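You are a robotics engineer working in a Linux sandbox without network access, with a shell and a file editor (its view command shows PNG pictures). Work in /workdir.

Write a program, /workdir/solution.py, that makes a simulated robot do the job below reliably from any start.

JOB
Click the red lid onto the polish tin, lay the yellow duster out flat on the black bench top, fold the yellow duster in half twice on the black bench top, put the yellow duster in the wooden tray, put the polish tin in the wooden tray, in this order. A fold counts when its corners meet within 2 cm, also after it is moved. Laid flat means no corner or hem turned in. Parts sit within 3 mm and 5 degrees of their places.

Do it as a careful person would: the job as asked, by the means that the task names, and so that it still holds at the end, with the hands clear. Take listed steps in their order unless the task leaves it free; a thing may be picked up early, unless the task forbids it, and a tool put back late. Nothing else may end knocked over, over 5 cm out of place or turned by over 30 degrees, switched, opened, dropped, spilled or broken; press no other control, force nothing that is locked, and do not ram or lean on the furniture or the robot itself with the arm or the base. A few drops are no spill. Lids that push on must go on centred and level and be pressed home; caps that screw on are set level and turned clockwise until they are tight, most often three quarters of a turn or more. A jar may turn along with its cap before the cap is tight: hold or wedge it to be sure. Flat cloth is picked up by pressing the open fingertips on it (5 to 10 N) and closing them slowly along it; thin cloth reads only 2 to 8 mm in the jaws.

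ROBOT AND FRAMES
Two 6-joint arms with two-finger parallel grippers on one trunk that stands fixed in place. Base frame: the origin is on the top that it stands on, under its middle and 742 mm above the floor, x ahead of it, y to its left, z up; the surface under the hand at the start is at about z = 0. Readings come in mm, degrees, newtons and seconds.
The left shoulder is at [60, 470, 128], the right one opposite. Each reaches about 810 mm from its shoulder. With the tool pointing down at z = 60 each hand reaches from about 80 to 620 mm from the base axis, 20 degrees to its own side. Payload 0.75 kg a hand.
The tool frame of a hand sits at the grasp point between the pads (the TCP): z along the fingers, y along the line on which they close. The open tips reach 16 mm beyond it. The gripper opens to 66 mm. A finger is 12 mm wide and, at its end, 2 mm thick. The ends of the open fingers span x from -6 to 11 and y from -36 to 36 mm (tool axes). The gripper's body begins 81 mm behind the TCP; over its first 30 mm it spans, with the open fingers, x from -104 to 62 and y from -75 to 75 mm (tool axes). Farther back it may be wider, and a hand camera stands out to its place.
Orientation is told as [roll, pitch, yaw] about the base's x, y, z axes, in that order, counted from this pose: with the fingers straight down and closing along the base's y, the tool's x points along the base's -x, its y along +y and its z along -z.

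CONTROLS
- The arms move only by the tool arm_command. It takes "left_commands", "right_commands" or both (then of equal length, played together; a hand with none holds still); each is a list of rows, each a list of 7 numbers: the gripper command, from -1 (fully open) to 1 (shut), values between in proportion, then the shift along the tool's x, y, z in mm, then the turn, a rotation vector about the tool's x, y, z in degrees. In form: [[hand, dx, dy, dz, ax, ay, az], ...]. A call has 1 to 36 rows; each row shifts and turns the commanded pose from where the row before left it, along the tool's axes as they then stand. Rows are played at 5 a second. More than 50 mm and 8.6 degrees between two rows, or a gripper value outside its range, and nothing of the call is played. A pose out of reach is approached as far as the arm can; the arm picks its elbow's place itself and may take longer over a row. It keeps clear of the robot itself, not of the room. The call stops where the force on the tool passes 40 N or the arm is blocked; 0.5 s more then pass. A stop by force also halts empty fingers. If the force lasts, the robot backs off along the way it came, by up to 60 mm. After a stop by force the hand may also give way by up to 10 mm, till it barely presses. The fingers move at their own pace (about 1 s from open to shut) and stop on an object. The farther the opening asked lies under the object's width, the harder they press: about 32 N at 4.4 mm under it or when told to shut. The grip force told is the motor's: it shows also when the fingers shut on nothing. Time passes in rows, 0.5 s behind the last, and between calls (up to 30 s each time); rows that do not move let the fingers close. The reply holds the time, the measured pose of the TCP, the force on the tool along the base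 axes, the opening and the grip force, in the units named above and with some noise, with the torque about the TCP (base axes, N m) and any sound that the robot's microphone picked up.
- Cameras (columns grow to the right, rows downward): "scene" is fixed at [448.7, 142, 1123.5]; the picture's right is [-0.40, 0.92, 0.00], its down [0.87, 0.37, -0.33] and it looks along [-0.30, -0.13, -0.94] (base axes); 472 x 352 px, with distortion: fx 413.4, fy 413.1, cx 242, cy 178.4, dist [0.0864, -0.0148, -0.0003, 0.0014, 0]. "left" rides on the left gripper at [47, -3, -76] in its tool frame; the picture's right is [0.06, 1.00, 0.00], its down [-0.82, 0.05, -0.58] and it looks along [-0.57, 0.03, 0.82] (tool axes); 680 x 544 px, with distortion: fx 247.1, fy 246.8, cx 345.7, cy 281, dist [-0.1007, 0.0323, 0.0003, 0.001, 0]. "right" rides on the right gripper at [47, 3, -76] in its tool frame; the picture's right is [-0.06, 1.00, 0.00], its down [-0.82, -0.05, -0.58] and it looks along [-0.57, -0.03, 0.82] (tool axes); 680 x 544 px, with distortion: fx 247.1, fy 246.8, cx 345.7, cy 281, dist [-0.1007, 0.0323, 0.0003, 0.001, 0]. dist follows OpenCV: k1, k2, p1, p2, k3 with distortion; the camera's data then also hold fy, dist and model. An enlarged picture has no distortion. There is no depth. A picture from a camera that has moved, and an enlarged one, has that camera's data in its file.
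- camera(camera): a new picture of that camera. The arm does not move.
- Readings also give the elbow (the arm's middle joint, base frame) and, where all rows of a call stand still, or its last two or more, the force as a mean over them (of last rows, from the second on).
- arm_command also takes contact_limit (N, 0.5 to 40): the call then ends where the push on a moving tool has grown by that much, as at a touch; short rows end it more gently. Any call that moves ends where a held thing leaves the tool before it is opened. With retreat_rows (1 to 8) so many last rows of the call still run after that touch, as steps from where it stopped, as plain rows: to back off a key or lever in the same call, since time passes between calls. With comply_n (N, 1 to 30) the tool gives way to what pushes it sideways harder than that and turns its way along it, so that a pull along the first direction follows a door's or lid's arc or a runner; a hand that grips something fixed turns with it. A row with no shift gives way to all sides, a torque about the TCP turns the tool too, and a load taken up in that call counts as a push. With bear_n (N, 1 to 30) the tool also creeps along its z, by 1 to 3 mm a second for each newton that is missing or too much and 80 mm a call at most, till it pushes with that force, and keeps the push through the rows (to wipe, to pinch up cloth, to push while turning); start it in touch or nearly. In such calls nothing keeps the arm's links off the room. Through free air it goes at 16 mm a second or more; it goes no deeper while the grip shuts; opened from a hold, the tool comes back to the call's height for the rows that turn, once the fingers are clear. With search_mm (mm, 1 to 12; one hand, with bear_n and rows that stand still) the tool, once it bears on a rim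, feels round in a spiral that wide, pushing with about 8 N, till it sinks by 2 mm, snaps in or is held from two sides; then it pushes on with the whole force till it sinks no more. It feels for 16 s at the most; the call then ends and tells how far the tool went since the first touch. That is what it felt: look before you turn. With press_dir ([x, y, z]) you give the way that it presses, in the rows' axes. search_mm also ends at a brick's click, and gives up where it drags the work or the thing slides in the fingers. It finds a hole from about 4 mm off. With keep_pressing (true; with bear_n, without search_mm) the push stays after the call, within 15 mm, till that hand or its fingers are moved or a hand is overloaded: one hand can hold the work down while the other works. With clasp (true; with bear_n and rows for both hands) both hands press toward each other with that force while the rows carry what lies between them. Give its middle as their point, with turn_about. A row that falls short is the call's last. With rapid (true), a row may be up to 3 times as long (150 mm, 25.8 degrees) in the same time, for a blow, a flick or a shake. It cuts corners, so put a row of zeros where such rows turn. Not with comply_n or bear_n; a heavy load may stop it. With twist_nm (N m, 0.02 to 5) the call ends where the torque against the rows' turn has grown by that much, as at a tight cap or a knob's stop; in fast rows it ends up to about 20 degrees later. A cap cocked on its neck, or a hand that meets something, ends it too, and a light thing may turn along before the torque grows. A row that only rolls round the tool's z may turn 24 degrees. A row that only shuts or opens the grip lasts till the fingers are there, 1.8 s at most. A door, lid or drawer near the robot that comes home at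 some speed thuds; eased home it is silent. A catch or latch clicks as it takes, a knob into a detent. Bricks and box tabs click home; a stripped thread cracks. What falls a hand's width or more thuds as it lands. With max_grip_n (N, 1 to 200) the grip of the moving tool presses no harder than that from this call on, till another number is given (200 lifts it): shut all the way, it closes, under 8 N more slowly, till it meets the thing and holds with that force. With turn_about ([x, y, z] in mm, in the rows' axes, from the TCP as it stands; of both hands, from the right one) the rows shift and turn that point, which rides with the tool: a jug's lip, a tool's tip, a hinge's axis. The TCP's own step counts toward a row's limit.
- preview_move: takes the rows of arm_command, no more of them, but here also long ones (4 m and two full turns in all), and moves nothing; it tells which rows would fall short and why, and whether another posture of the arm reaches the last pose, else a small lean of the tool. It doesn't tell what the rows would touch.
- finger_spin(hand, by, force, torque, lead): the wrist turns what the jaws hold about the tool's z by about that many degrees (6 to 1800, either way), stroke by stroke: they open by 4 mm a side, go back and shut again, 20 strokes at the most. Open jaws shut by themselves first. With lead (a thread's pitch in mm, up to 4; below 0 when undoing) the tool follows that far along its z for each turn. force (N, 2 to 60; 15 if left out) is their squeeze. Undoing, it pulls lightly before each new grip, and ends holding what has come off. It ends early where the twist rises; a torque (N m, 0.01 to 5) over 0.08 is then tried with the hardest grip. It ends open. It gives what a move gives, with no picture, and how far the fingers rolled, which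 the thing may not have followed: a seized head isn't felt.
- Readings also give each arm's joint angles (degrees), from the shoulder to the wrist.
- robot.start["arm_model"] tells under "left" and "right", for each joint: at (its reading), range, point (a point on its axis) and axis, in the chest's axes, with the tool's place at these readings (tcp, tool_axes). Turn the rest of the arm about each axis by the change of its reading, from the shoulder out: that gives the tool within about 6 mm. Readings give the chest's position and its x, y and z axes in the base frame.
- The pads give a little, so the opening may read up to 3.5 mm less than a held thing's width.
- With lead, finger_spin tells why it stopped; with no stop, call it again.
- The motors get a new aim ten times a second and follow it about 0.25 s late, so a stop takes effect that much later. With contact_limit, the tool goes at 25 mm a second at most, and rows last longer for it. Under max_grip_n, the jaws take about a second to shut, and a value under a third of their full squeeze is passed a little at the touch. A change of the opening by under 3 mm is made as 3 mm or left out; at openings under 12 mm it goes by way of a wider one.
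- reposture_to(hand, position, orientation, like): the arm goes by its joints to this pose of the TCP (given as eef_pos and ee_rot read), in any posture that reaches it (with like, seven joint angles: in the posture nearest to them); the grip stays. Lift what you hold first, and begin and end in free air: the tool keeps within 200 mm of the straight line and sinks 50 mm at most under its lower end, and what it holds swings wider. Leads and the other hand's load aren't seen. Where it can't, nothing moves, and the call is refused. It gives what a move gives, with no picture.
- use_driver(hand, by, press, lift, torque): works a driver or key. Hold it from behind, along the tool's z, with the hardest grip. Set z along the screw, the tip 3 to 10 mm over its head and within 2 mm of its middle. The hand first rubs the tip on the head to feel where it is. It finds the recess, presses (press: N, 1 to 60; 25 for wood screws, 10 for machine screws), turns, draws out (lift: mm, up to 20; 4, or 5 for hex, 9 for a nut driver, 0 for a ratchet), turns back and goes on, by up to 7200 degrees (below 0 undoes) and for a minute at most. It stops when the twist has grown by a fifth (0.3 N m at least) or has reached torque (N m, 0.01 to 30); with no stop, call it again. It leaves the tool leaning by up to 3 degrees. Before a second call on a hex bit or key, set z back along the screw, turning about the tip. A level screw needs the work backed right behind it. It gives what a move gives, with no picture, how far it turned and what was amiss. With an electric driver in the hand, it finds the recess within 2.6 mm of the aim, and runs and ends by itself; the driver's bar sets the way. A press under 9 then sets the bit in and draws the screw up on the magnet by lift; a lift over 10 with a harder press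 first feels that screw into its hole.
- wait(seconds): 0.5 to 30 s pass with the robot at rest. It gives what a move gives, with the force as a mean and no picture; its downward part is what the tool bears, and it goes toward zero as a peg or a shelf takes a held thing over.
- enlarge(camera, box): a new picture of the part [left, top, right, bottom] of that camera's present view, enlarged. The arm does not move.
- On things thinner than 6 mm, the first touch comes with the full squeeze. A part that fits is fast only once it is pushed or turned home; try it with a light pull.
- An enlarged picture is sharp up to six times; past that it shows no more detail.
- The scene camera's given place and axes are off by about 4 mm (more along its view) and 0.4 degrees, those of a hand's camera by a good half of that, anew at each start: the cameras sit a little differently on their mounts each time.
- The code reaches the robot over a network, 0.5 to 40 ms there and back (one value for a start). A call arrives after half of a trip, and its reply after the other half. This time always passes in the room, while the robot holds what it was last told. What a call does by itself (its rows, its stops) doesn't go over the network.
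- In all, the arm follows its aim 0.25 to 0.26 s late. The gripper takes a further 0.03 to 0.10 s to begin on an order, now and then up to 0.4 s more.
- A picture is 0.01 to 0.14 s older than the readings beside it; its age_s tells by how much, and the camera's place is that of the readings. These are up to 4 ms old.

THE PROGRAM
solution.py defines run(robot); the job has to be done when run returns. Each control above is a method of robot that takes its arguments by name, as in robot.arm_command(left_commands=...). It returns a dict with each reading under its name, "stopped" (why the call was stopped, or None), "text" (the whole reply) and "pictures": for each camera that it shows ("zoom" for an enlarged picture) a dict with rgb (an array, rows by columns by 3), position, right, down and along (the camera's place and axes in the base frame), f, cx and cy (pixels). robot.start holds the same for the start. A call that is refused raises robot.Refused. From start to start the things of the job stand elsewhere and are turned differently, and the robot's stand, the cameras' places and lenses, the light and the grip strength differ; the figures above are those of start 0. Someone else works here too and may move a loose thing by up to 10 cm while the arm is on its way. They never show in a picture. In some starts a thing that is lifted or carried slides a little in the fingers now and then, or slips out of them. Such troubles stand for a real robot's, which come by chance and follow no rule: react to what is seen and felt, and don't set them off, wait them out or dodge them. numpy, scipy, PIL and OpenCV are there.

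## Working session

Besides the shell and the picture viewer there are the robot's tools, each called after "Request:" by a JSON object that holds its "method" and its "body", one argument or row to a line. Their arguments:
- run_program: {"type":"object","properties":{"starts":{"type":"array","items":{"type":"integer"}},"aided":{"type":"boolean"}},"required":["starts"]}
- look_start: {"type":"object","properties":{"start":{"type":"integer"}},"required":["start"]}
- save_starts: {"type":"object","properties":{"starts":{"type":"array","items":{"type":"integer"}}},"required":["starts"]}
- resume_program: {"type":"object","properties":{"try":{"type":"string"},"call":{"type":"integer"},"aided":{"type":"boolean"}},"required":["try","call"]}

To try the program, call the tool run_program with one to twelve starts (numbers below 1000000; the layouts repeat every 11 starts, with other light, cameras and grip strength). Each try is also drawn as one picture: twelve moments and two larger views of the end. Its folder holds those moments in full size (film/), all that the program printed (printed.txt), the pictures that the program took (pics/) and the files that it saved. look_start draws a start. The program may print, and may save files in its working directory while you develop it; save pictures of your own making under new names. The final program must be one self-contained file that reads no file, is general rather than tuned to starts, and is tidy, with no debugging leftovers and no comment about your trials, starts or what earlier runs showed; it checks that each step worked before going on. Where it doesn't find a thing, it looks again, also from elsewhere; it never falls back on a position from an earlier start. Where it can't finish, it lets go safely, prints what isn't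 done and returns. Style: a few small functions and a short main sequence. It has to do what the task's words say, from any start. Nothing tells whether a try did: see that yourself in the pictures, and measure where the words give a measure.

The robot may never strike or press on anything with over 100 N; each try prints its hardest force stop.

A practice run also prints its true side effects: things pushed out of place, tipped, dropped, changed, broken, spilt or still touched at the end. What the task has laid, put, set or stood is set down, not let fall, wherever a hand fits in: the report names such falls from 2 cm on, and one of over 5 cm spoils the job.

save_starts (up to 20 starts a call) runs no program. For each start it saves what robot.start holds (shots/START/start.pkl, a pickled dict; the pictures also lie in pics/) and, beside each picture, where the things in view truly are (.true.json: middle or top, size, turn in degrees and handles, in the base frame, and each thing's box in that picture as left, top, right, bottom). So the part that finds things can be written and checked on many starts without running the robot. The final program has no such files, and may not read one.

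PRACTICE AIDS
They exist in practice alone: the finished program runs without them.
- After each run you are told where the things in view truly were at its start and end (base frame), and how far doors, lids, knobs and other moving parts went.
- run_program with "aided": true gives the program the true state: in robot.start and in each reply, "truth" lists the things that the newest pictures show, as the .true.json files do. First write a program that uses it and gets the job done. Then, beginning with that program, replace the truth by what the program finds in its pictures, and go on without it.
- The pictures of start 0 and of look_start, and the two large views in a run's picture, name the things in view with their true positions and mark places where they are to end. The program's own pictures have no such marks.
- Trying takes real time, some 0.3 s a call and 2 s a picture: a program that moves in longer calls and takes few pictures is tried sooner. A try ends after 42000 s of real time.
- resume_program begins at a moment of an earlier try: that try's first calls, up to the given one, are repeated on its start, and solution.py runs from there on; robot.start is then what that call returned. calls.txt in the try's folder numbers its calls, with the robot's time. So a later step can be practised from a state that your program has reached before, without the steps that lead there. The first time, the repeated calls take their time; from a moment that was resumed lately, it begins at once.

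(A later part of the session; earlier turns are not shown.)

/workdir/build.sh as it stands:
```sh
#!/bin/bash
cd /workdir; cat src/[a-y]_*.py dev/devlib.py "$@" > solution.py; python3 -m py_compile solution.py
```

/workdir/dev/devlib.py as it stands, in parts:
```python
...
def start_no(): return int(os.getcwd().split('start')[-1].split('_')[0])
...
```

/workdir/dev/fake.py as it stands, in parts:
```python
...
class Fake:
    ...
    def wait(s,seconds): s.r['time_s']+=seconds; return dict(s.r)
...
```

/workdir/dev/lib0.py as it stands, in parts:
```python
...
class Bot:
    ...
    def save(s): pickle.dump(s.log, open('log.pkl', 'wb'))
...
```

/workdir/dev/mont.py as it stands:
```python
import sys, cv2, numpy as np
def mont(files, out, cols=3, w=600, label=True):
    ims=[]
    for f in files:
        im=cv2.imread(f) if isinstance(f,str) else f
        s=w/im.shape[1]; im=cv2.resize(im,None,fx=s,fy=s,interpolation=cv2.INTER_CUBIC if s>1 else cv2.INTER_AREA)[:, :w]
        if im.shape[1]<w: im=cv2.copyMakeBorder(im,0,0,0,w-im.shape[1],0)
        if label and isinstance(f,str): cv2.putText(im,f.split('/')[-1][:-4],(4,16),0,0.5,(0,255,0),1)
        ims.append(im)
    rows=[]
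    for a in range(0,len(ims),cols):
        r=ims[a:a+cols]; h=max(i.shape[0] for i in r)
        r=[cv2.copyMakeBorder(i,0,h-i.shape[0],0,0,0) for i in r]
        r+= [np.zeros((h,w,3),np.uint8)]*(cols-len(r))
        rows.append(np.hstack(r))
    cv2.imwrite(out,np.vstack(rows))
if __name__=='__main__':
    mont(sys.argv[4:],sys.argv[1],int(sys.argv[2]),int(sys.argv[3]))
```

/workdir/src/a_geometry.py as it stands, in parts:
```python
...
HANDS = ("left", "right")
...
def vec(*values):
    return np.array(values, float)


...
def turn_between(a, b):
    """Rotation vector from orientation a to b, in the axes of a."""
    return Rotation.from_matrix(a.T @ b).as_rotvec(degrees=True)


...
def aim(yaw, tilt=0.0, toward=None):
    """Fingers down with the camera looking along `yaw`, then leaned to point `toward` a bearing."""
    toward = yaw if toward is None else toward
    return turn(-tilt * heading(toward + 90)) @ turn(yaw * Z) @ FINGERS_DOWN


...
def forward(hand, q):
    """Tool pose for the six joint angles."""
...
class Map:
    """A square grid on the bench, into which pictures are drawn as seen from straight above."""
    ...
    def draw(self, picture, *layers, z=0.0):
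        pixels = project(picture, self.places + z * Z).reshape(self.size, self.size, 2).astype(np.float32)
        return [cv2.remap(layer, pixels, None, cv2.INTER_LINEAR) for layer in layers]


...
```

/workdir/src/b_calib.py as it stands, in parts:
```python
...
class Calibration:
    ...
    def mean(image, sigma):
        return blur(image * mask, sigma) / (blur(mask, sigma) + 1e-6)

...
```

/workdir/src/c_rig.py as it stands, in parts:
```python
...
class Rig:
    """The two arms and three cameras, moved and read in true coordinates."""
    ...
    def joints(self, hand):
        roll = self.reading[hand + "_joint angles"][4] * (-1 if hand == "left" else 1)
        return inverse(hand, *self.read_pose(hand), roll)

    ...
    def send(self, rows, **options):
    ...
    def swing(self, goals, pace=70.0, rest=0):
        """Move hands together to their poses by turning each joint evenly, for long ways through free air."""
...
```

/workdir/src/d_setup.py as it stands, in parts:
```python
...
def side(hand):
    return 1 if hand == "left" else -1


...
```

```bash
cd /workdir && for n in 1 5 10; do echo == $n; cut -c1-330 runs/009_start$n/log.txt | grep -v '^left_\|^right_\|^chest\|^time_s\|^$' ; done | head -150; python3 dev/mont.py v/a.png 4 480 runs/009_start{1,10,16}/k_{tin,lid,lid3,tin2}.png runs/009_start{5,10,16,31}/k_over.png
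```

```text
== 1
start tin [333.0, -314.0, 18.0] 0 lid [255.0, -461.0, 7.0] 0 {'yaw': 87.0, 'foot_top_z': [0.0, 13.0]}
   fine 0 [-1.   3.3 -1.9] [-0.4 -0.  -1.1]
   fine 1 [-1.7 -0.1 -1. ] [-0.1  0.4 -0. ]
   fine 2 [1.8 0.  1.1] [-0.1 -0.5  0. ]
   fine 3 [ 0.2 -1.  -0.4] [0.2 0.2 0.7]
   fine 0 [2.9 2.  7.8] [ 0.3 -0.4  0.6]
   fine 1 [3.  1.8 7.9] [-0.1 -0.6  0.4]
   fine 2 [3.3 1.2 8.1] [ 0.1 -0.8  0.3]
   fine 3 [3.5 1.1 8.1] [-0.1 -0.9  0.3]
shut t=23.2 real=70 right p=[ 259.1 -460.3   29.1] z=[0.02, 0.0, -1.0] F=[1.3, 0.4, 1.6] w=0.0 q=[  2.4 -15.  147.8   4.   46.9  -0.8] 
shut tin [333.0, -314.0, 18.0] 0 lid [256.0, -461.0, 7.0] 0 {'yaw': 88.0, 'foot_top_z': [0.0, 13.0]}
held tin [333.0, -314.0, 18.0] 0 lid [256.0, -461.0, 7.0] 0 {'yaw': 88.0, 'foot_top_z': [0.0, 13.0]}
held t=26.0 real=81 right p=[ 282.  -344.5   77.2] z=[0.0, -0.0, -1.0] F=[-3.3, -2.0, -1.1] w=0.0 q=[ 28.4 -10.4 131.7   3.7  59.5  -1.9] 
   fine 0 [ 0.3  0.6 -2.5] [0.  0.2 0.1]
   fine 1 [-2.2 -0.9 -2.6] [-0.1  1.  -0.4]
   fine 2 [ 0.4 -0.2 -1.1] [ 0.2 -0.1  0.1]
   fine 3 [-1.  -0.7 -0.6] [0.1 0.2 0. ]
== 5
start tin [343.0, -540.0, 18.0] 0 lid [269.0, -383.0, 7.0] 0 {'yaw': -113.0, 'foot_top_z': [0.0, 13.0]}
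   fine 0 [-1.3 -2.6 -3.3] [0.5 0.3 0.1]
   fine 1 [-3.2 -1.3 -2. ] [-0.   0.4 -0.1]
   fine 2 [ 0.4 -0.2  0.6] [0.1 0.  0.1]
   fine 3 [2.9 1.5 0.7] [-0.  -0.8  0.1]
   fine 0 [ 2. -0.  0.] [ 0.3 -0.2  0.1]
   fine 1 [-1.9 -0.7  0.1] [0.1 0.4 0.1]
   fine 2 [-0.   0.5 -0.7] [-0.  -0.2 -0.2]
   fine 3 [-0.6 -0.6  0.7] [-0.1  0.3  0.1]
shut t=20.2 real=62 right p=[ 271.1 -384.    21. ] z=[0.01, -0.01, -1.0] F=[2.5, 0.9, 3.9] w=56.0 q=[ 24.5 -10.2 145.5  -4.5  41.7   3.3] 
shut tin [343.0, -447.0, 18.0] 0 lid [271.0, -388.0, 7.0] 0 {'yaw': -114.0, 'foot_top_z': [0.0, 13.0]}
held tin [343.0, -447.0, 18.0] 0 lid [287.0, -526.0, 65.0] 1 {'yaw': -150.0, 'foot_top_z': [58.0, 72.0]}
held t=23.2 real=74 right p=[ 286.2 -523.9   79. ] z=[0.0, 0.01, -1.0] F=[-4.1, 2.0, -0.8] w=56.0 q=[-13.3 -18.3 138.7  -2.7  56.4   0.2] 
   fine 0 [-0.6 -0.6 -1.5] [0.1 0.1 0.5]
   fine 1 [-1.9  0.8 -1.3] [-0.2  0.5  0.2]
   fine 2 [0.7 0.2 0. ] [-0.2  0.  -0.2]
over tin [343.0, -447.0, 18.0] 0 lid [344.0, -543.0, 52.0] 1 {'yaw': -150.0, 'foot_top_z': [45.0, 59.0]}
over t=26.9 real=84 right p=[ 343.7 -539.8   65. ] z=[0.0, 0.0, -1.0] F=[-1.5, -0.2, -4.0] w=56.0 q=[-13.3  -5.4 128.9  -3.3  53.4   0.7] 
bear 6 t=29.1 real=90 right p=[ 351.8 -542.9   52.2] z=[0.03, -0.01, -1.0] F=[0.5, -0.5, 3.3] w=56.0 q=[-13.3  -3.5 129.7  -3.6  48.8   0.6] 
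right joints allow a turn about the tool's z of: [170.0, -170.0]
pressed tin [343.0, -447.0, 18.0] 0 lid [353.0, -546.0, 39.0] 2 {'yaw': -150.0, 'foot_top_z': [31.0, 47.0]}
bear 14 t=31.2 real=96 right p=[ 356.3 -544.4   15. ] z=[0.04, -0.02, -1.0] F=[-5.0, 1.3, 19.1] w=56.0 q=[-13.2   2.2 131.9  -4.1  40.6   0.9] 
right joints allow a turn about the tool's z of: [170.0, -170.0]
pressed tin [343.0, -447.0, 18.0] 0 lid [355.0, -547.0, 7.0] 0 {'yaw': -150.0, 'foot_top_z': [0.0, 13.0]}
bear 25 t=33.4 real=103 right p=[ 356.4 -544.3   14.8] z=[0.04, -0.01, -1.0] F=[-8.2, 1.5, 26.4] w=55.8 q=[-13.3   2.2 132.   -4.   40.4   0.8] 
right joints allow a turn about the tool's z of: [170.0, -170.0]
pressed tin [343.0, -447.0, 18.0] 0 lid [355.0, -547.0, 7.0] 0 {'yaw': -150.0, 'foot_top_z': [0.0, 13.0]}
released tin [343.0, -447.0, 18.0] 0 lid [355.0, -548.0, 7.0] 0 {'yaw': -150.0, 'foot_top_z': [0.0, 13.0]}
   fine 0 [ 0.6 -0.6 -0.5] [ 0.3 -0.6 -0.5]
   fine 1 [-0.6  1.5 -0.4] [-0.2  0.4 -0.1]
   fine 2 [ 2.5 -1.5 -0.1] [ 0.4 -0.6 -0.2]
   fine 3 [-1.5  0.8 -1.1] [-0.   0.3  0.2]
thumb t=44.2 real=136 right p=[ 353.7 -545.4   27.9] z=[0.04, -0.02, -1.0] F=[-0.5, 0.0, 1.8] w=0.3 q=[-13.5  -0.1 131.5  -4.1  43.3   0.8] stopped in row 10 (right hand): the force on the tool passed its limit at 46 N (the readings are from after the stop); the commanded pose is now the measured one
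right joints allow a turn about the tool's z of: [170.0, -170.0]
stops so far: 1, the hardest at 46 N
stopped in row 10 (right hand): the force on the tool passed its limit at 46 N (the readings are from after the stop); the commanded pose is now the measured one
thumbed tin [343.0, -447.0, 18.0] 0 lid [356.0, -548.0, 7.0] 0 {'yaw': -150.0, 'foot_top_z': [0.0, 13.0]}
end tin [343.0, -447.0, 18.0] 0 lid [356.0, -545.0, 7.0] 0 {'yaw': -150.0, 'foot_top_z': [0.0, 13.0]}
== 10
start tin [343.0, -267.0, 18.0] 0 lid [268.0, -511.0, 7.0] 0 {'yaw': 130.0, 'foot_top_z': [0.0, 13.0]}
   fine 0 [-1.5  3.6 -2.2] [-0.6 -0.1 -0.7]
   fine 1 [-3.4  1.6 -2.6] [-0.2  0.8 -0. ]
   fine 2 [ 1.3 -0.9 -0.1] [ 0.2 -0.6  0.2]
   fine 3 [0.7 0.8 1.1] [-0.3  0.1  0.1]
   fine 0 [ 2.3  0.3 -0.5] [-0.4 -0.5  0.6]
   fine 1 [-0.4  0.3 -0.2] [ 0.1 -0.1 -0.1]
shut t=17.1 real=55 right p=[ 266.4 -510.8   21.2] z=[-0.0, -0.0, -1.0] F=[3.8, -2.9, 0.1] w=55.1 q=[-12.  -11.3 146.2  -0.   46.7   3.5] 
shut tin [343.0, -267.0, 18.0] 0 lid [267.0, -516.0, 7.0] 0 {'yaw': 132.0, 'foot_top_z': [0.0, 13.0]}
held tin [343.0, -267.0, 18.0] 0 lid [293.0, -305.0, 62.0] 1 {'yaw': 179.0, 'foot_top_z': [55.0, 69.0]}
held t=20.7 real=69 right p=[ 292.9 -303.9   77. ] z=[-0.01, -0.01, -1.0] F=[-4.0, -3.3, -0.9] w=55.1 q=[ 34.5  -5.4 126.4   0.5  61.5   3.2] 
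   fine 0 [-0.9 -0.1 -2.7] [0.2 0.1 0.1]
   fine 1 [-1.9 -0.3 -0.8] [ 0.2  0.7 -0.4]
   fine 2 [ 0.7  2.  -1. ] [-0.1 -0.3 -0.2]
   fine 3 [-1.  -1.8 -0.3] [-0.   0.7  0. ]
over tin [343.0, -267.0, 18.0] 0 lid [344.0, -269.0, 50.0] 0 {'yaw': 178.0, 'foot_top_z': [43.0, 56.0]}
over t=26.4 real=86 right p=[ 343.7 -267.7   64.5] z=[-0.0, -0.0, -1.0] F=[4.5, 2.4, -0.7] w=55.1 q=[ 34.6   6.  115.1   0.6  60.5   3.9] 
bear 6 t=28.6 real=92 right p=[ 346.2 -267.5   56.2] z=[0.03, 0.01, -1.0] F=[0.0, -1.0, 8.3] w=55.5 q=[ 34.6   6.3 116.5   0.1  57.2   4.3] 
right joints allow a turn about the tool's z of: [170.0, -180.0]
pressed tin [343.0, -267.0, 18.0] 0 lid [347.0, -269.0, 42.0] 2 {'yaw': 178.0, 'foot_top_z': [34.0, 50.0]}
bear 14 t=30.8 real=100 right p=[ 347.4 -266.6   51.7] z=[0.03, 0.01, -1.0] F=[0.1, -3.1, 17.1] w=55.9 q=[ 34.6   6.8 116.9   0.1  55.9   4.4] 
right joints allow a turn about the tool's z of: [170.0, -180.0]
pressed tin [344.0, -266.0, 18.0] 0 lid [348.0, -268.0, 40.0] 8 {'yaw': 180.0, 'foot_top_z': [29.0, 52.0]}
bear 25 t=32.9 real=108 right p=[ 348.3 -265.3   51.5] z=[0.04, 0.02, -1.0] F=[-3.5, -3.8, 26.5] w=55.9 q=[ 34.7   6.7 117.    0.1  55.2   4.4] 
right joints allow a turn about the tool's z of: [170.0, -180.0]
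pressed tin [345.0, -265.0, 18.0] 0 lid [348.0, -267.0, 40.0] 8 {'yaw': 180.0, 'foot_top_z': [28.0, 52.0]}
released tin [345.0, -264.0, 18.0] 0 lid [347.0, -263.0, 38.0] 14 {'yaw': 179.0, 'foot_top_z': [22.0, 53.0]}
   fine 0 [1.  1.5 0.3] [ 0.2 -0.6  0. ]
   fine 1 [-2.7  0.3 -1.7] [-0.4  0.6 -0.2]
   fine 2 [ 2.1  0.9 -0.4] [-0.1 -0.4  0.1]
   fine 3 [ 1.2 -0.8  0.3] [ 0.2 -0.   0.2]
thumb t=43.1 real=136 right p=[ 346.2 -262.4   54.6] z=[0.03, 0.03, -1.0] F=[-4.1, -2.5, 27.6] w=0.0 q=[ 34.8   6.4 116.7   1.1  55.9   3.1] 
right joints allow a turn about the tool's z of: [170.0, -170.0]
heard: snap
thumbed tin [349.0, -263.0, 18.0] 0 lid [349.0, -263.0, 33.0] 1 {'yaw': -177.0, 'foot_top_z': [26.0, 39.0]}
end tin [349.0, -272.0, 18.0] 0 lid [349.0, -272.0, 33.0] 0 {'yaw': -176.0, 'foot_top_z': [26.0, 39.0]}
```

View /workdir/v/a.png

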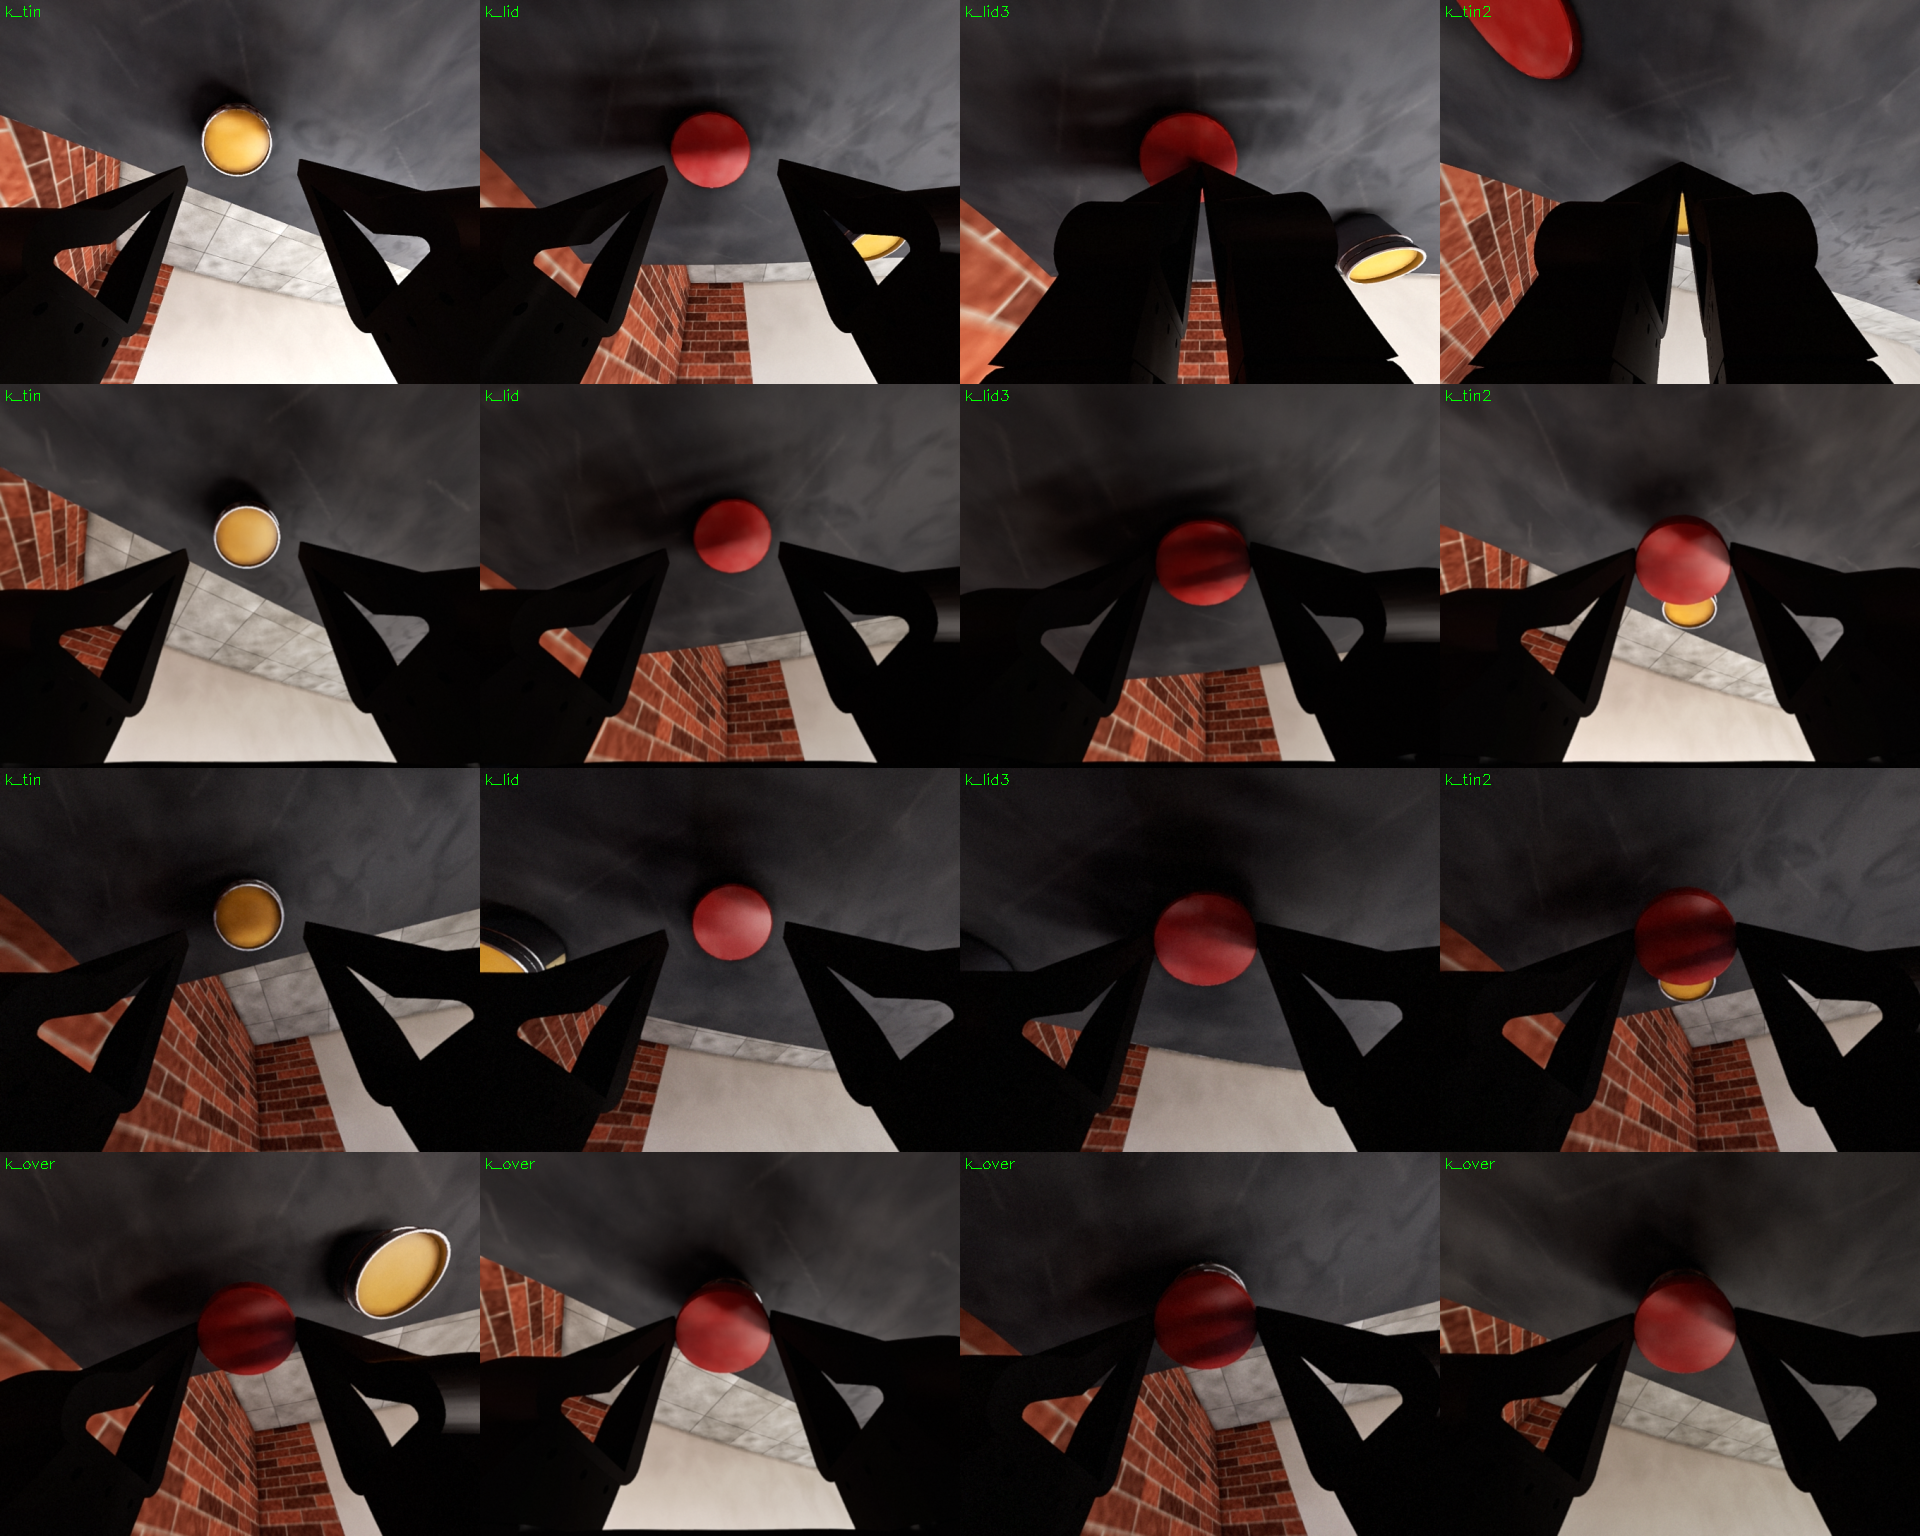

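```bash
cd /workdir && python3 - <<'EOF'
import sys,glob,pickle,json,numpy as np,cv2
sys.path.insert(0,'dev'); from mont import mont
exec(open('src/a_geometry.py').read())
ims=[]
for n in (1,5,10,12,16,31):
    tin,lid=pickle.load(open(f'runs/009_start{n}/t.pkl','rb'))
    for k,c,z,r in (('tin',tin,36,27),('z_tin',tin,36,27),('lid',lid,13,28.5),('z_lid',lid,13,28.5),('done2',tin,39,28.5),('done',tin,39,28.5)):
        try: pic=pickle.load(open(f'runs/009_start{n}/k_{k}.pkl','rb'))
        except: ims.append(np.zeros((300,300,3),np.uint8)); continue
        M=Map(c,45,0.3); im=M.draw(pic,pic['rgb'],z=z)[0][...,::-1].copy(); cv2.circle(im,(150,150),int(r/.3),(0,255,0),1); ims.append(im)
mont(ims,'v/a.png',6,300)
EOF
for n in 12 16 31; do echo == $n; cut -c1-200 runs/009_start$n/log.txt | grep -v '^left_\|^right\|^chest\|^time_s\|^$\|fine' ; done
```

```text
== 12
start tin [333.0, -314.0, 18.0] 0 lid [254.0, -461.0, 7.0] 0 {'yaw': 87.0, 'foot_top_z': [0.0, 13.0]}
shut t=19.2 real=62 right p=[ 257.7 -461.8   21.9] z=[0.01, -0.0, -1.0] F=[-2.1, 0.3, -0.4] w=55.8 q=[  1.8 -13.4 148.3   3.8  45.   -1.6] 
shut tin [333.0, -314.0, 18.0] 0 lid [255.0, -457.0, 7.0] 0 {'yaw': 88.0, 'foot_top_z': [0.0, 13.0]}
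held tin [333.0, -314.0, 18.0] 0 lid [281.0, -343.0, 64.0] 1 {'yaw': 115.0, 'foot_top_z': [57.0, 71.0]}
held t=22.0 real=73 right p=[ 283.2 -344.6   79.7] z=[0.01, -0.01, -1.0] F=[-3.1, -2.9, 0.1] w=55.8 q=[ 28.4 -10.7 131.5   3.1  59.6  -1.8] 
over tin [333.0, -314.0, 18.0] 0 lid [329.0, -313.0, 50.0] 1 {'yaw': 115.0, 'foot_top_z': [43.0, 57.0]}
over t=27.4 real=89 right p=[ 331.4 -314.8   65.2] z=[-0.0, 0.0, -1.0] F=[5.1, 2.8, -2.4] w=55.8 q=[ 28.3   1.1 121.3   4.   58.4  -2.3] 
bear 6 t=29.8 real=95 right p=[ 332.9 -313.1   55.9] z=[0.01, 0.01, -1.0] F=[-0.7, -1.4, 7.9] w=55.6 q=[ 28.5   1.8 122.6   4.   55.3  -2.2] 
pressed tin [333.0, -314.0, 18.0] 0 lid [330.0, -311.0, 42.0] 2 {'yaw': 113.0, 'foot_top_z': [34.0, 50.0]}
bear 14 t=32.0 real=103 right p=[ 334.2 -312.5   52.3] z=[0.02, 0.01, -1.0] F=[-0.9, -1.3, 16.0] w=55.6 q=[ 28.5   2.3 122.8   3.9  54.3  -2.4] 
pressed tin [333.0, -314.0, 18.0] 0 lid [330.0, -311.0, 41.0] 6 {'yaw': 112.0, 'foot_top_z': [31.0, 51.0]}
bear 25 t=34.1 real=111 right p=[ 334.8 -312.4   51.9] z=[0.02, 0.01, -1.0] F=[-2.5, -1.7, 27.2] w=55.6 q=[ 28.5   2.3 122.9   3.8  53.8  -2.4] 
pressed tin [333.0, -314.0, 18.0] 0 lid [331.0, -311.0, 40.0] 6 {'yaw': 112.0, 'foot_top_z': [30.0, 50.0]}
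released tin [334.0, -310.0, 18.0] 0 lid [334.0, -310.0, 34.0] 0 {'yaw': 111.0, 'foot_top_z': [27.0, 40.0]}
thumb t=44.2 real=136 right p=[ 337.5 -313.7   55.4] z=[0.03, 0.01, -1.0] F=[-3.9, -2.7, 28.1] w=0.0 q=[ 28.1   2.1 122.4   3.8  54.5  -2.1] 
heard: snap
thumbed tin [337.0, -309.0, 18.0] 0 lid [337.0, -309.0, 32.0] 0 {'yaw': 111.0, 'foot_top_z': [26.0, 39.0]}
end tin [332.0, -305.0, 18.0] 0 lid [332.0, -305.0, 33.0] 0 {'yaw': 110.0, 'foot_top_z': [26.0, 39.0]}
== 16
start tin [343.0, -540.0, 18.0] 0 lid [269.0, -383.0, 7.0] 0 {'yaw': -113.0, 'foot_top_z': [0.0, 13.0]}
shut t=20.2 real=63 right p=[ 270.1 -383.8   20.6] z=[0.01, -0.0, -1.0] F=[-1.4, -1.9, 2.8] w=56.0 q=[ 24.3 -10.3 145.6  -4.5  41.8   2.7] 
shut tin [343.0, -540.0, 18.0] 0 lid [271.0, -388.0, 7.0] 0 {'yaw': -114.0, 'foot_top_z': [0.0, 13.0]}
held tin [343.0, -540.0, 18.0] 0 lid [288.0, -525.0, 65.0] 1 {'yaw': -150.0, 'foot_top_z': [58.0, 72.0]}
held t=23.2 real=76 right p=[ 286.5 -521.8   78.9] z=[0.01, 0.01, -1.0] F=[-4.4, 1.9, -0.9] w=56.0 q=[-12.9 -18.5 138.7  -2.8  56.3   0.4] 
over tin [343.0, -540.0, 18.0] 0 lid [344.0, -542.0, 51.0] 1 {'yaw': -151.0, 'foot_top_z': [44.0, 58.0]}
over t=28.6 real=91 right p=[ 343.  -538.5   63.9] z=[0.0, 0.01, -1.0] F=[-2.1, -1.0, -2.3] w=56.0 q=[-13.2  -5.5 129.2  -3.3  53.2   1.2] 
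bear 6 t=30.8 real=98 right p=[ 351.5 -540.6   53. ] z=[0.03, -0.0, -1.0] F=[1.0, 0.5, 6.5] w=56.0 q=[-13.2  -3.8 129.8  -3.3  49.    1.2] 
pressed tin [343.0, -540.0, 18.0] 0 lid [353.0, -544.0, 41.0] 10 {'yaw': -151.0, 'foot_top_z': [27.0, 54.0]}
bear 14 t=32.9 real=105 right p=[ 354.4 -540.9   46.1] z=[0.04, -0.0, -1.0] F=[-0.6, 1.7, 13.6] w=56.2 q=[-13.2  -2.7 130.1  -3.1  47.    1.1] 
pressed tin [343.0, -540.0, 18.0] 0 lid [355.0, -545.0, 37.0] 25 {'yaw': -149.0, 'foot_top_z': [15.0, 60.0]}
bear 25 t=35.1 real=113 right p=[ 357.4 -542.2   15.4] z=[0.05, -0.01, -1.0] F=[0.8, 0.9, 11.9] w=49.8 q=[-13.3   2.  131.9  -3.5  40.3   1.4] 
pressed tin [340.0, -541.0, 18.0] 0 lid [356.0, -546.0, 36.0] 28 {'yaw': -152.0, 'foot_top_z': [12.0, 61.0]}
released tin [339.0, -541.0, 18.0] 0 lid [361.0, -556.0, 27.0] 54 {'yaw': -134.0, 'foot_top_z': [-6.0, 59.0]}
thumb t=45.8 real=143 right p=[ 351.8 -535.5   60.5] z=[0.05, 0.0, -1.0] F=[-8.8, 8.7, 26.9] w=0.0 q=[-12.5  -5.3 129.8  -2.7  49.7   0.8] 
thumbed tin [340.0, -538.0, 18.0] 0 lid [365.0, -555.0, 26.0] 52 {'yaw': -140.0, 'foot_top_z': [-8.0, 60.0]}
end tin [337.0, -542.0, 18.0] 0 lid [357.0, -567.0, 26.0] 52 {'yaw': -135.0, 'foot_top_z': [-5.0, 56.0]}
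== 31
start tin [309.0, -303.0, 18.0] 0 lid [295.0, -422.0, 7.0] 0 {'yaw': -18.0, 'foot_top_z': [0.0, 13.0]}
shut t=17.2 real=59 right p=[ 294.9 -422.3   20.1] z=[-0.0, -0.0, -1.0] F=[-0.2, 1.2, 0.4] w=55.2 q=[ 10.3  -6.1 141.    2.2  45.8  -1. ] 
shut tin [309.0, -303.0, 18.0] 0 lid [296.0, -422.0, 7.0] 0 {'yaw': -18.0, 'foot_top_z': [0.0, 13.0]}
held tin [309.0, -303.0, 18.0] 0 lid [259.0, -337.0, 66.0] 1 {'yaw': 3.0, 'foot_top_z': [60.0, 73.0]}
held t=19.8 real=74 right p=[ 258.3 -338.7   80. ] z=[-0.01, -0.01, -1.0] F=[-2.9, -4.1, -0.3] w=55.2 q=[ 32.7 -14.9 135.4   1.8  60.7   0.5] 
over tin [309.0, -303.0, 18.0] 0 lid [310.0, -302.0, 50.0] 0 {'yaw': 3.0, 'foot_top_z': [43.0, 57.0]}
over t=23.9 real=89 right p=[ 309.1 -303.3   63.9] z=[-0.0, 0.0, -1.0] F=[1.5, 2.9, -3.2] w=55.2 q=[ 32.6  -2.2 125.5   2.4  57.2   0. ] 
bear 6 t=26.1 real=95 right p=[ 314.8 -300.3   54.4] z=[0.03, 0.02, -1.0] F=[0.6, 0.2, 7.1] w=55.2 q=[ 32.5  -1.1 126.4   2.3  53.3  -0.1] 
pressed tin [309.0, -303.0, 18.0] 0 lid [315.0, -299.0, 41.0] 6 {'yaw': 3.0, 'foot_top_z': [31.0, 52.0]}
bear 14 t=28.2 real=103 right p=[ 316.7 -299.5   50.9] z=[0.03, 0.02, -1.0] F=[0.3, 0.3, 15.0] w=55.2 q=[ 32.5  -0.6 126.7   2.4  52.   -0.3] 
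pressed tin [309.0, -303.0, 18.0] 0 lid [317.0, -298.0, 38.0] 21 {'yaw': 0.0, 'foot_top_z': [18.0, 58.0]}
bear 25 t=30.4 real=112 right p=[ 317.6 -298.    34.1] z=[0.03, 0.03, -1.0] F=[1.5, 0.5, 13.5] w=53.3 q=[ 32.5   1.7 127.8   2.6  48.4  -0.4] 
pressed tin [309.0, -303.0, 18.0] 0 lid [317.0, -298.0, 38.0] 23 {'yaw': -1.0, 'foot_top_z': [17.0, 59.0]}
released tin [309.0, -303.0, 18.0] 0 lid [317.0, -298.0, 38.0] 22 {'yaw': -1.0, 'foot_top_z': [17.0, 59.0]}
thumb t=38.1 real=135 right p=[ 309.5 -303.6   64.7] z=[0.02, 0.01, -1.0] F=[1.4, 0.4, -0.3] w=0.0 q=[ 32.7  -2.9 126.3   2.   56.1   0.1] stopped in row 5 (right hand): the force on the tool passed i
stops so far: 1, the hardest at 42 N
stopped in row 5 (right hand): the force on the tool passed its limit at 42 N (the readings are from after the stop); the commanded pose is now the measured one
thumbed tin [309.0, -299.0, 18.0] 0 lid [314.0, -295.0, 43.0] 1 {'yaw': 1.0, 'foot_top_z': [36.0, 50.0]}
end tin [309.0, -299.0, 18.0] 0 lid [312.0, -292.0, 38.0] 20 {'yaw': 1.0, 'foot_top_z': [19.0, 58.0]}
```

View /workdir/v/a.png

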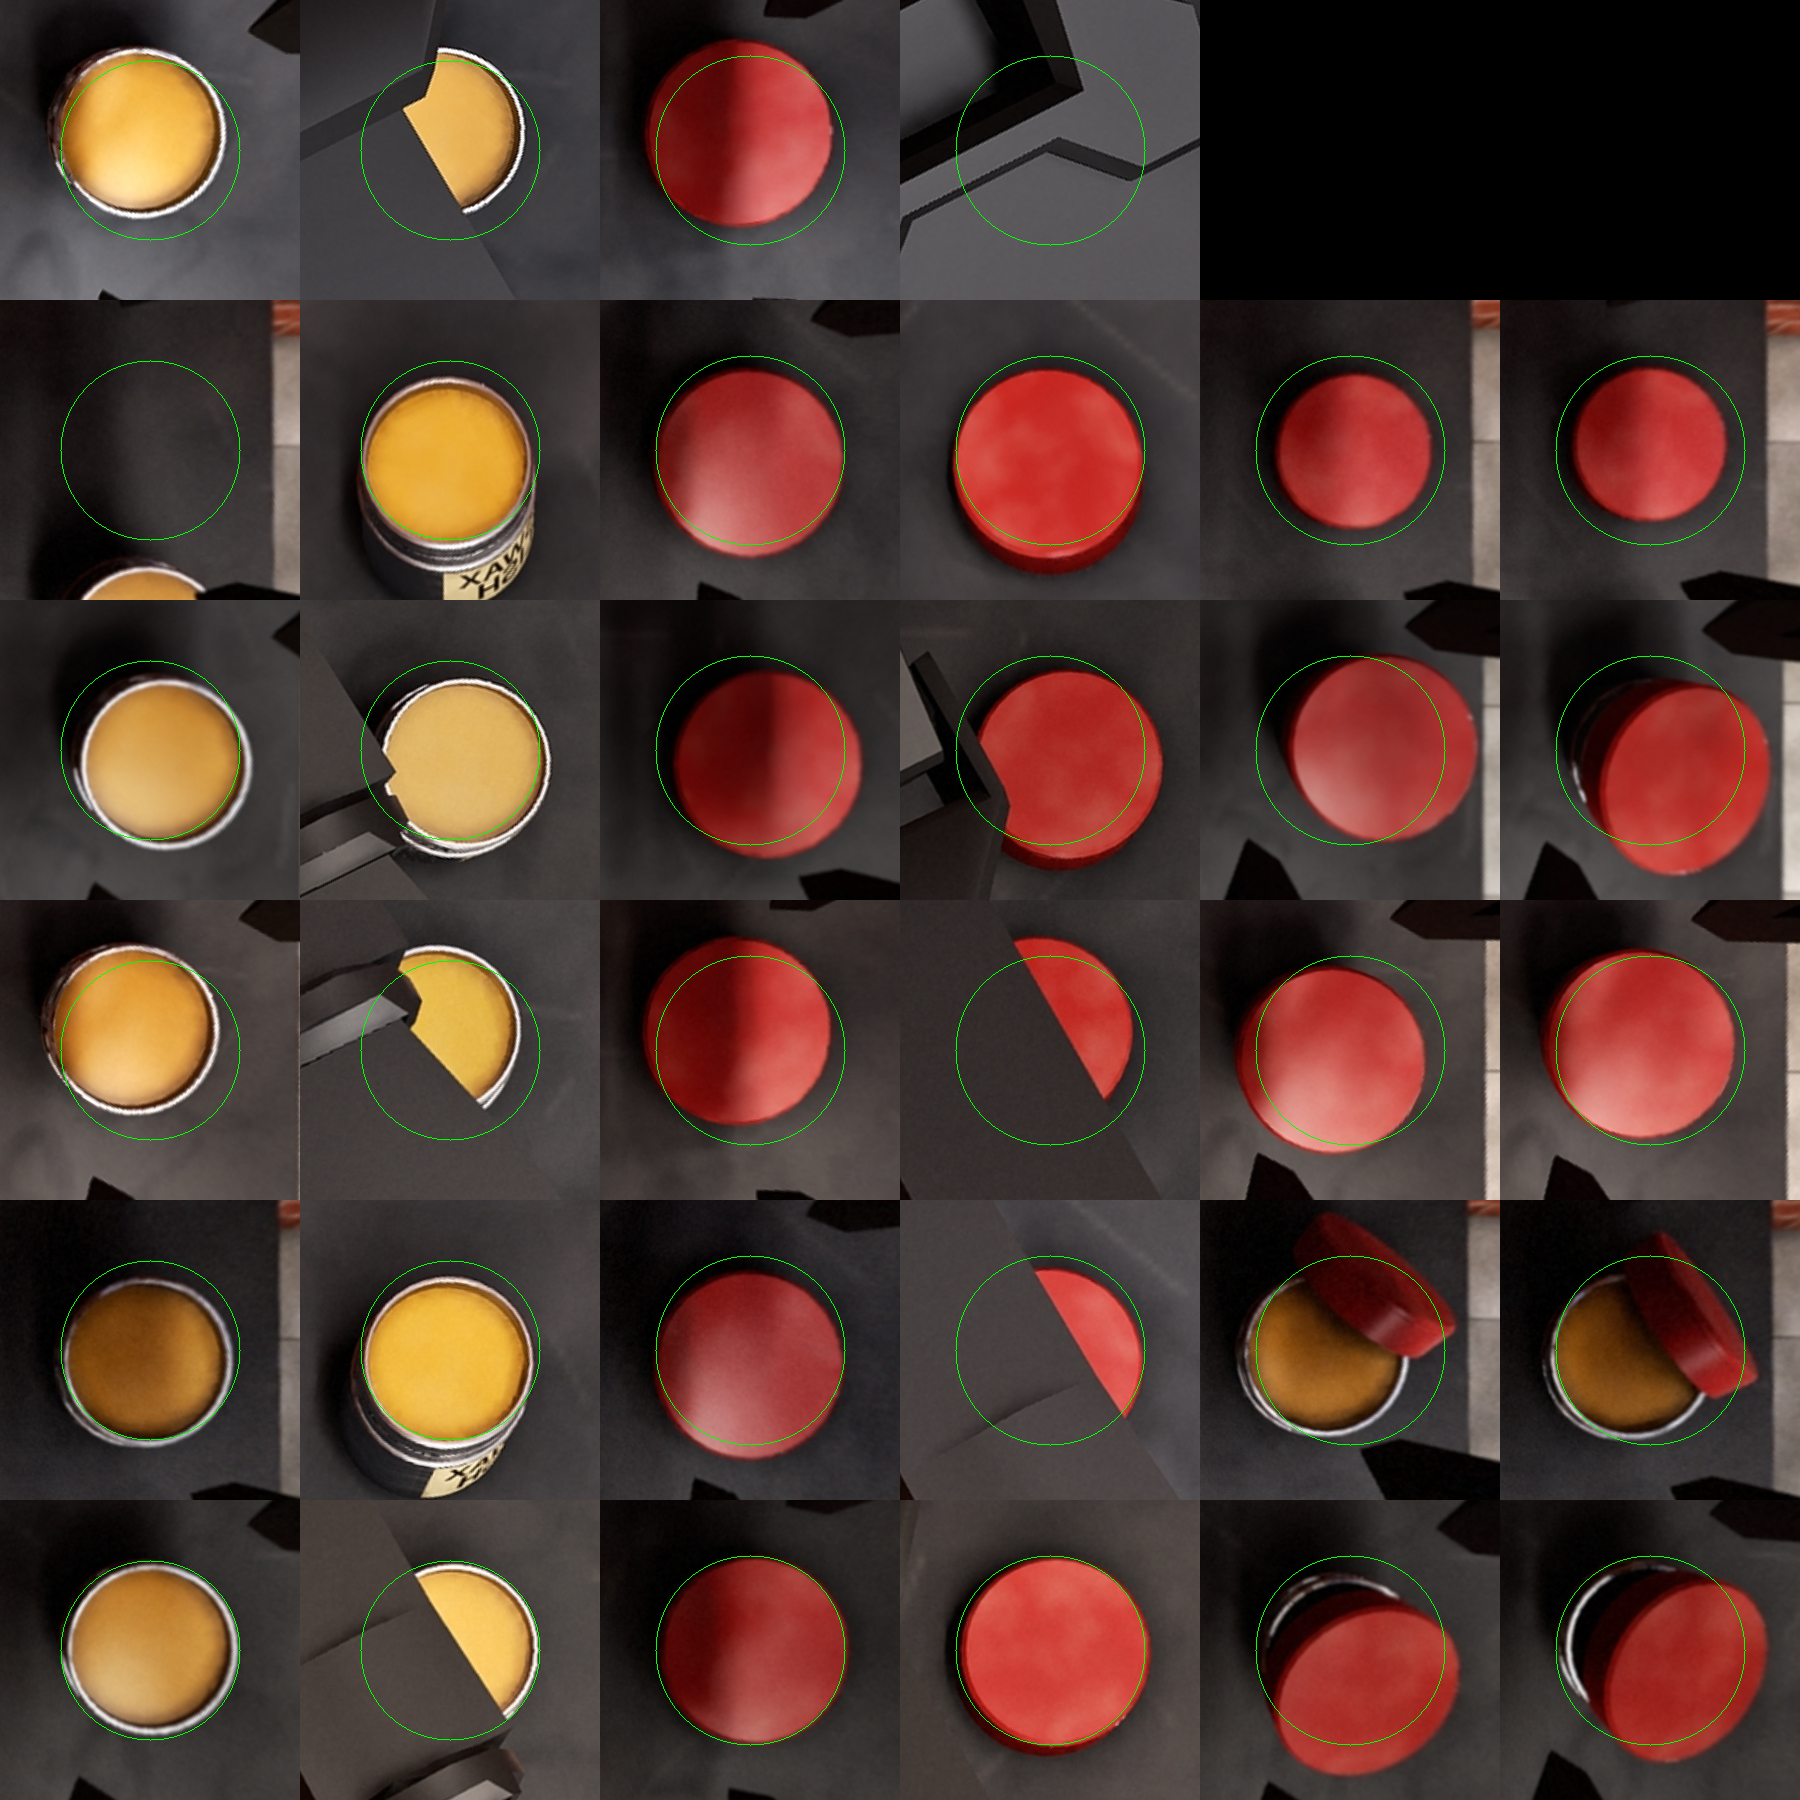

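```bash
cd /workdir && cat > dev/e7.py <<'EOF'
def run(robot):
    rig = Rig(robot); rng = np.random.default_rng(start_no()); out = []
    for P in ((300, 330, 120), (250, 100, 120)):
        rig.swing({h: (vec(P[0], P[1]*side(h)*(1 if h == 'right' else 1.6), P[2]), aim(-30*side(h))) for h in HANDS}, rest=3)
        c = {h: rig.command[h].copy() for h in HANDS}; c0 = {h: c[h].copy() for h in HANDS}; d = np.ones(6)
        for i in range(50):
            rows = {}
            d = np.where(rng.random(6) < 0.15, -d, d)
            for h in HANDS:
                dd = np.where(np.abs(c[h] - c0[h]) > 1.6, -np.sign(c[h] - c0[h]), d); d = dd
                new = c[h] + dd*rng.uniform(0.1, 0.45, 6); p, R = forward(h, c[h]); p2, R2 = forward(h, new); c[h] = new
                rows[h] = [[-1.0] + [float(v) for v in (*R.T @ (p2 - p), *turn_between(R, R2))]]
            rig.send(rows); out.append([[c[h], rig.joints(h)] for h in HANDS])
            if i % 10 == 9: rig.reading.update(robot.wait(seconds=1.0)); out.append([[c[h], rig.joints(h)] for h in HANDS])
        for h in HANDS: rig.command[h] = c[h]
    np.save('steps.npy', np.array(out))
EOF
./build.sh dev/e7.py && python3 dev/fake.py 1
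```

```text
time 86.20000000000016 calls 102
```

Request:
{"method": "run_program", "body": {
  "starts": [1,10,16]
}}

```text
start 1: the program ran to its end; ended at 95 s after 112 calls; force stops 0; side effects: none; picture: runs/010_start1/film.png
truly, at the start (base frame, mm): polish tin middle [333.0, -314.0, 18.0], turned 115.0 degrees; polish tin lid middle [255.0, -461.0, 7.0], turned 87.0 degrees; yellow duster middle [-141.0, -60.0, 23.0], its own corners [[-80.0, -84.0, 1.0], [-99.0, 50.0, 2.0], [-107.0, -101.0, 10.0], [-190.0, -172.0, 1.0]], 22% lying open; black bench top top [90.0, 0.0, 0.0], turned 90.0 degrees; wooden tray top [145.0, 232.0, 6.0], turned 97.0 degrees; wooden tray middle [145.0, 232.0, 14.0], turned 97.0 degrees
truly, at the end (base frame, mm): polish tin middle [333.0, -314.0, 18.0], turned 115.0 degrees; yellow duster middle [-141.0, -60.0, 23.0], its own corners [[-80.0, -84.0, 1.0], [-99.0, 50.0, 2.0], [-107.0, -101.0, 10.0], [-190.0, -172.0, 1.0]], 22% lying open; black bench top top [90.0, 0.0, 0.0], turned 90.0 degrees; wooden tray top [145.0, 232.0, 6.0], turned 97.0 degrees; wooden tray middle [145.0, 232.0, 14.0], turned 97.0 degrees

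start 10: the program ran to its end; ended at 94 s after 112 calls; force stops 0; side effects: none; picture: runs/010_start10/film.png
truly, at the start (base frame, mm): polish tin middle [343.0, -267.0, 18.0], turned 96.0 degrees; polish tin lid middle [268.0, -511.0, 7.0], turned 130.0 degrees; yellow duster middle [-189.0, -143.0, 22.0], its own corners [[-142.0, -154.0, 1.0], [-171.0, -23.0, 1.0], [-146.0, -175.0, 12.0], [-155.0, -261.0, 1.0]], 23% lying open; black bench top top [90.0, -100.0, 0.0], turned 90.0 degrees; wooden tray top [189.0, 247.0, 6.0], turned 99.0 degrees; wooden tray middle [189.0, 247.0, 14.0], turned 99.0 degrees
truly, at the end (base frame, mm): polish tin middle [343.0, -267.0, 18.0], turned 96.0 degrees; polish tin lid middle [268.0, -511.0, 7.0], turned 130.0 degrees; yellow duster middle [-189.0, -143.0, 22.0], its own corners [[-142.0, -154.0, 1.0], [-171.0, -23.0, 1.0], [-146.0, -175.0, 12.0], [-155.0, -261.0, 1.0]], 23% lying open; black bench top top [90.0, -100.0, 0.0], turned 90.0 degrees; wooden tray top [189.0, 247.0, 6.0], turned 99.0 degrees; wooden tray middle [189.0, 247.0, 14.0], turned 99.0 degrees

start 16: the program ran to its end; ended at 94 s after 112 calls; force stops 0; side effects: none; picture: runs/010_start16/film.png
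truly, at the start (base frame, mm): polish tin middle [343.0, -540.0, 18.0], turned 112.0 degrees; polish tin lid middle [269.0, -383.0, 7.0], turned -113.0 degrees; yellow duster middle [-135.0, -170.0, 24.0], its own corners [[-75.0, -199.0, 1.0], [-100.0, -77.0, 2.0], [-114.0, -216.0, 42.0], [-145.0, -284.0, 1.0]], 21% lying open; black bench top top [90.0, -100.0, 0.0], turned 90.0 degrees; wooden tray top [188.0, 237.0, 6.0], turned 107.0 degrees; wooden tray middle [188.0, 237.0, 14.0], turned 107.0 degrees
truly, at the end (base frame, mm): polish tin middle [343.0, -540.0, 18.0], turned 112.0 degrees; polish tin lid middle [269.0, -383.0, 7.0], turned -113.0 degrees; yellow duster middle [-135.0, -170.0, 24.0], its own corners [[-75.0, -199.0, 1.0], [-100.0, -77.0, 2.0], [-114.0, -216.0, 42.0], [-145.0, -284.0, 1.0]], 21% lying open; black bench top top [90.0, -100.0, 0.0], turned 90.0 degrees; wooden tray top [188.0, 237.0, 6.0], turned 107.0 degrees; wooden tray middle [188.0, 237.0, 14.0], turned 107.0 degrees
```

```bash
cd /workdir && python3 - <<'EOF'
import numpy as np, cv2
img=np.full((6*200,6*300,3),255,np.uint8)
for k,(n,h) in enumerate([(n,h) for n in (1,10,16) for h in (0,1)]):
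    a=np.load(f'runs/010_start{n}/steps.npy')[:,h]
    for j in range(6):
        for part,col in ((slice(0,55),(255,0,0)),(slice(55,110),(0,0,255))):
            c,q=a[part,0,j],a[part,1,j]; x=c-c.mean(); y=c-q
            pts=np.c_[j*300+150+x*65,k*200+100-y*70]
            cv2.polylines(img,[np.int32(pts)],False,col,1)
            for p in pts: cv2.circle(img,tuple(np.int32(p)),2,col,-1)
        for v in (-1,-.5,0,.5,1): cv2.line(img,(j*300,int(k*200+100-v*70)),(j*300+290,int(k*200+100-v*70)),(200,200,200),1)
cv2.imwrite('v/a.png',img)
EOF
```

```text
(no output)
```

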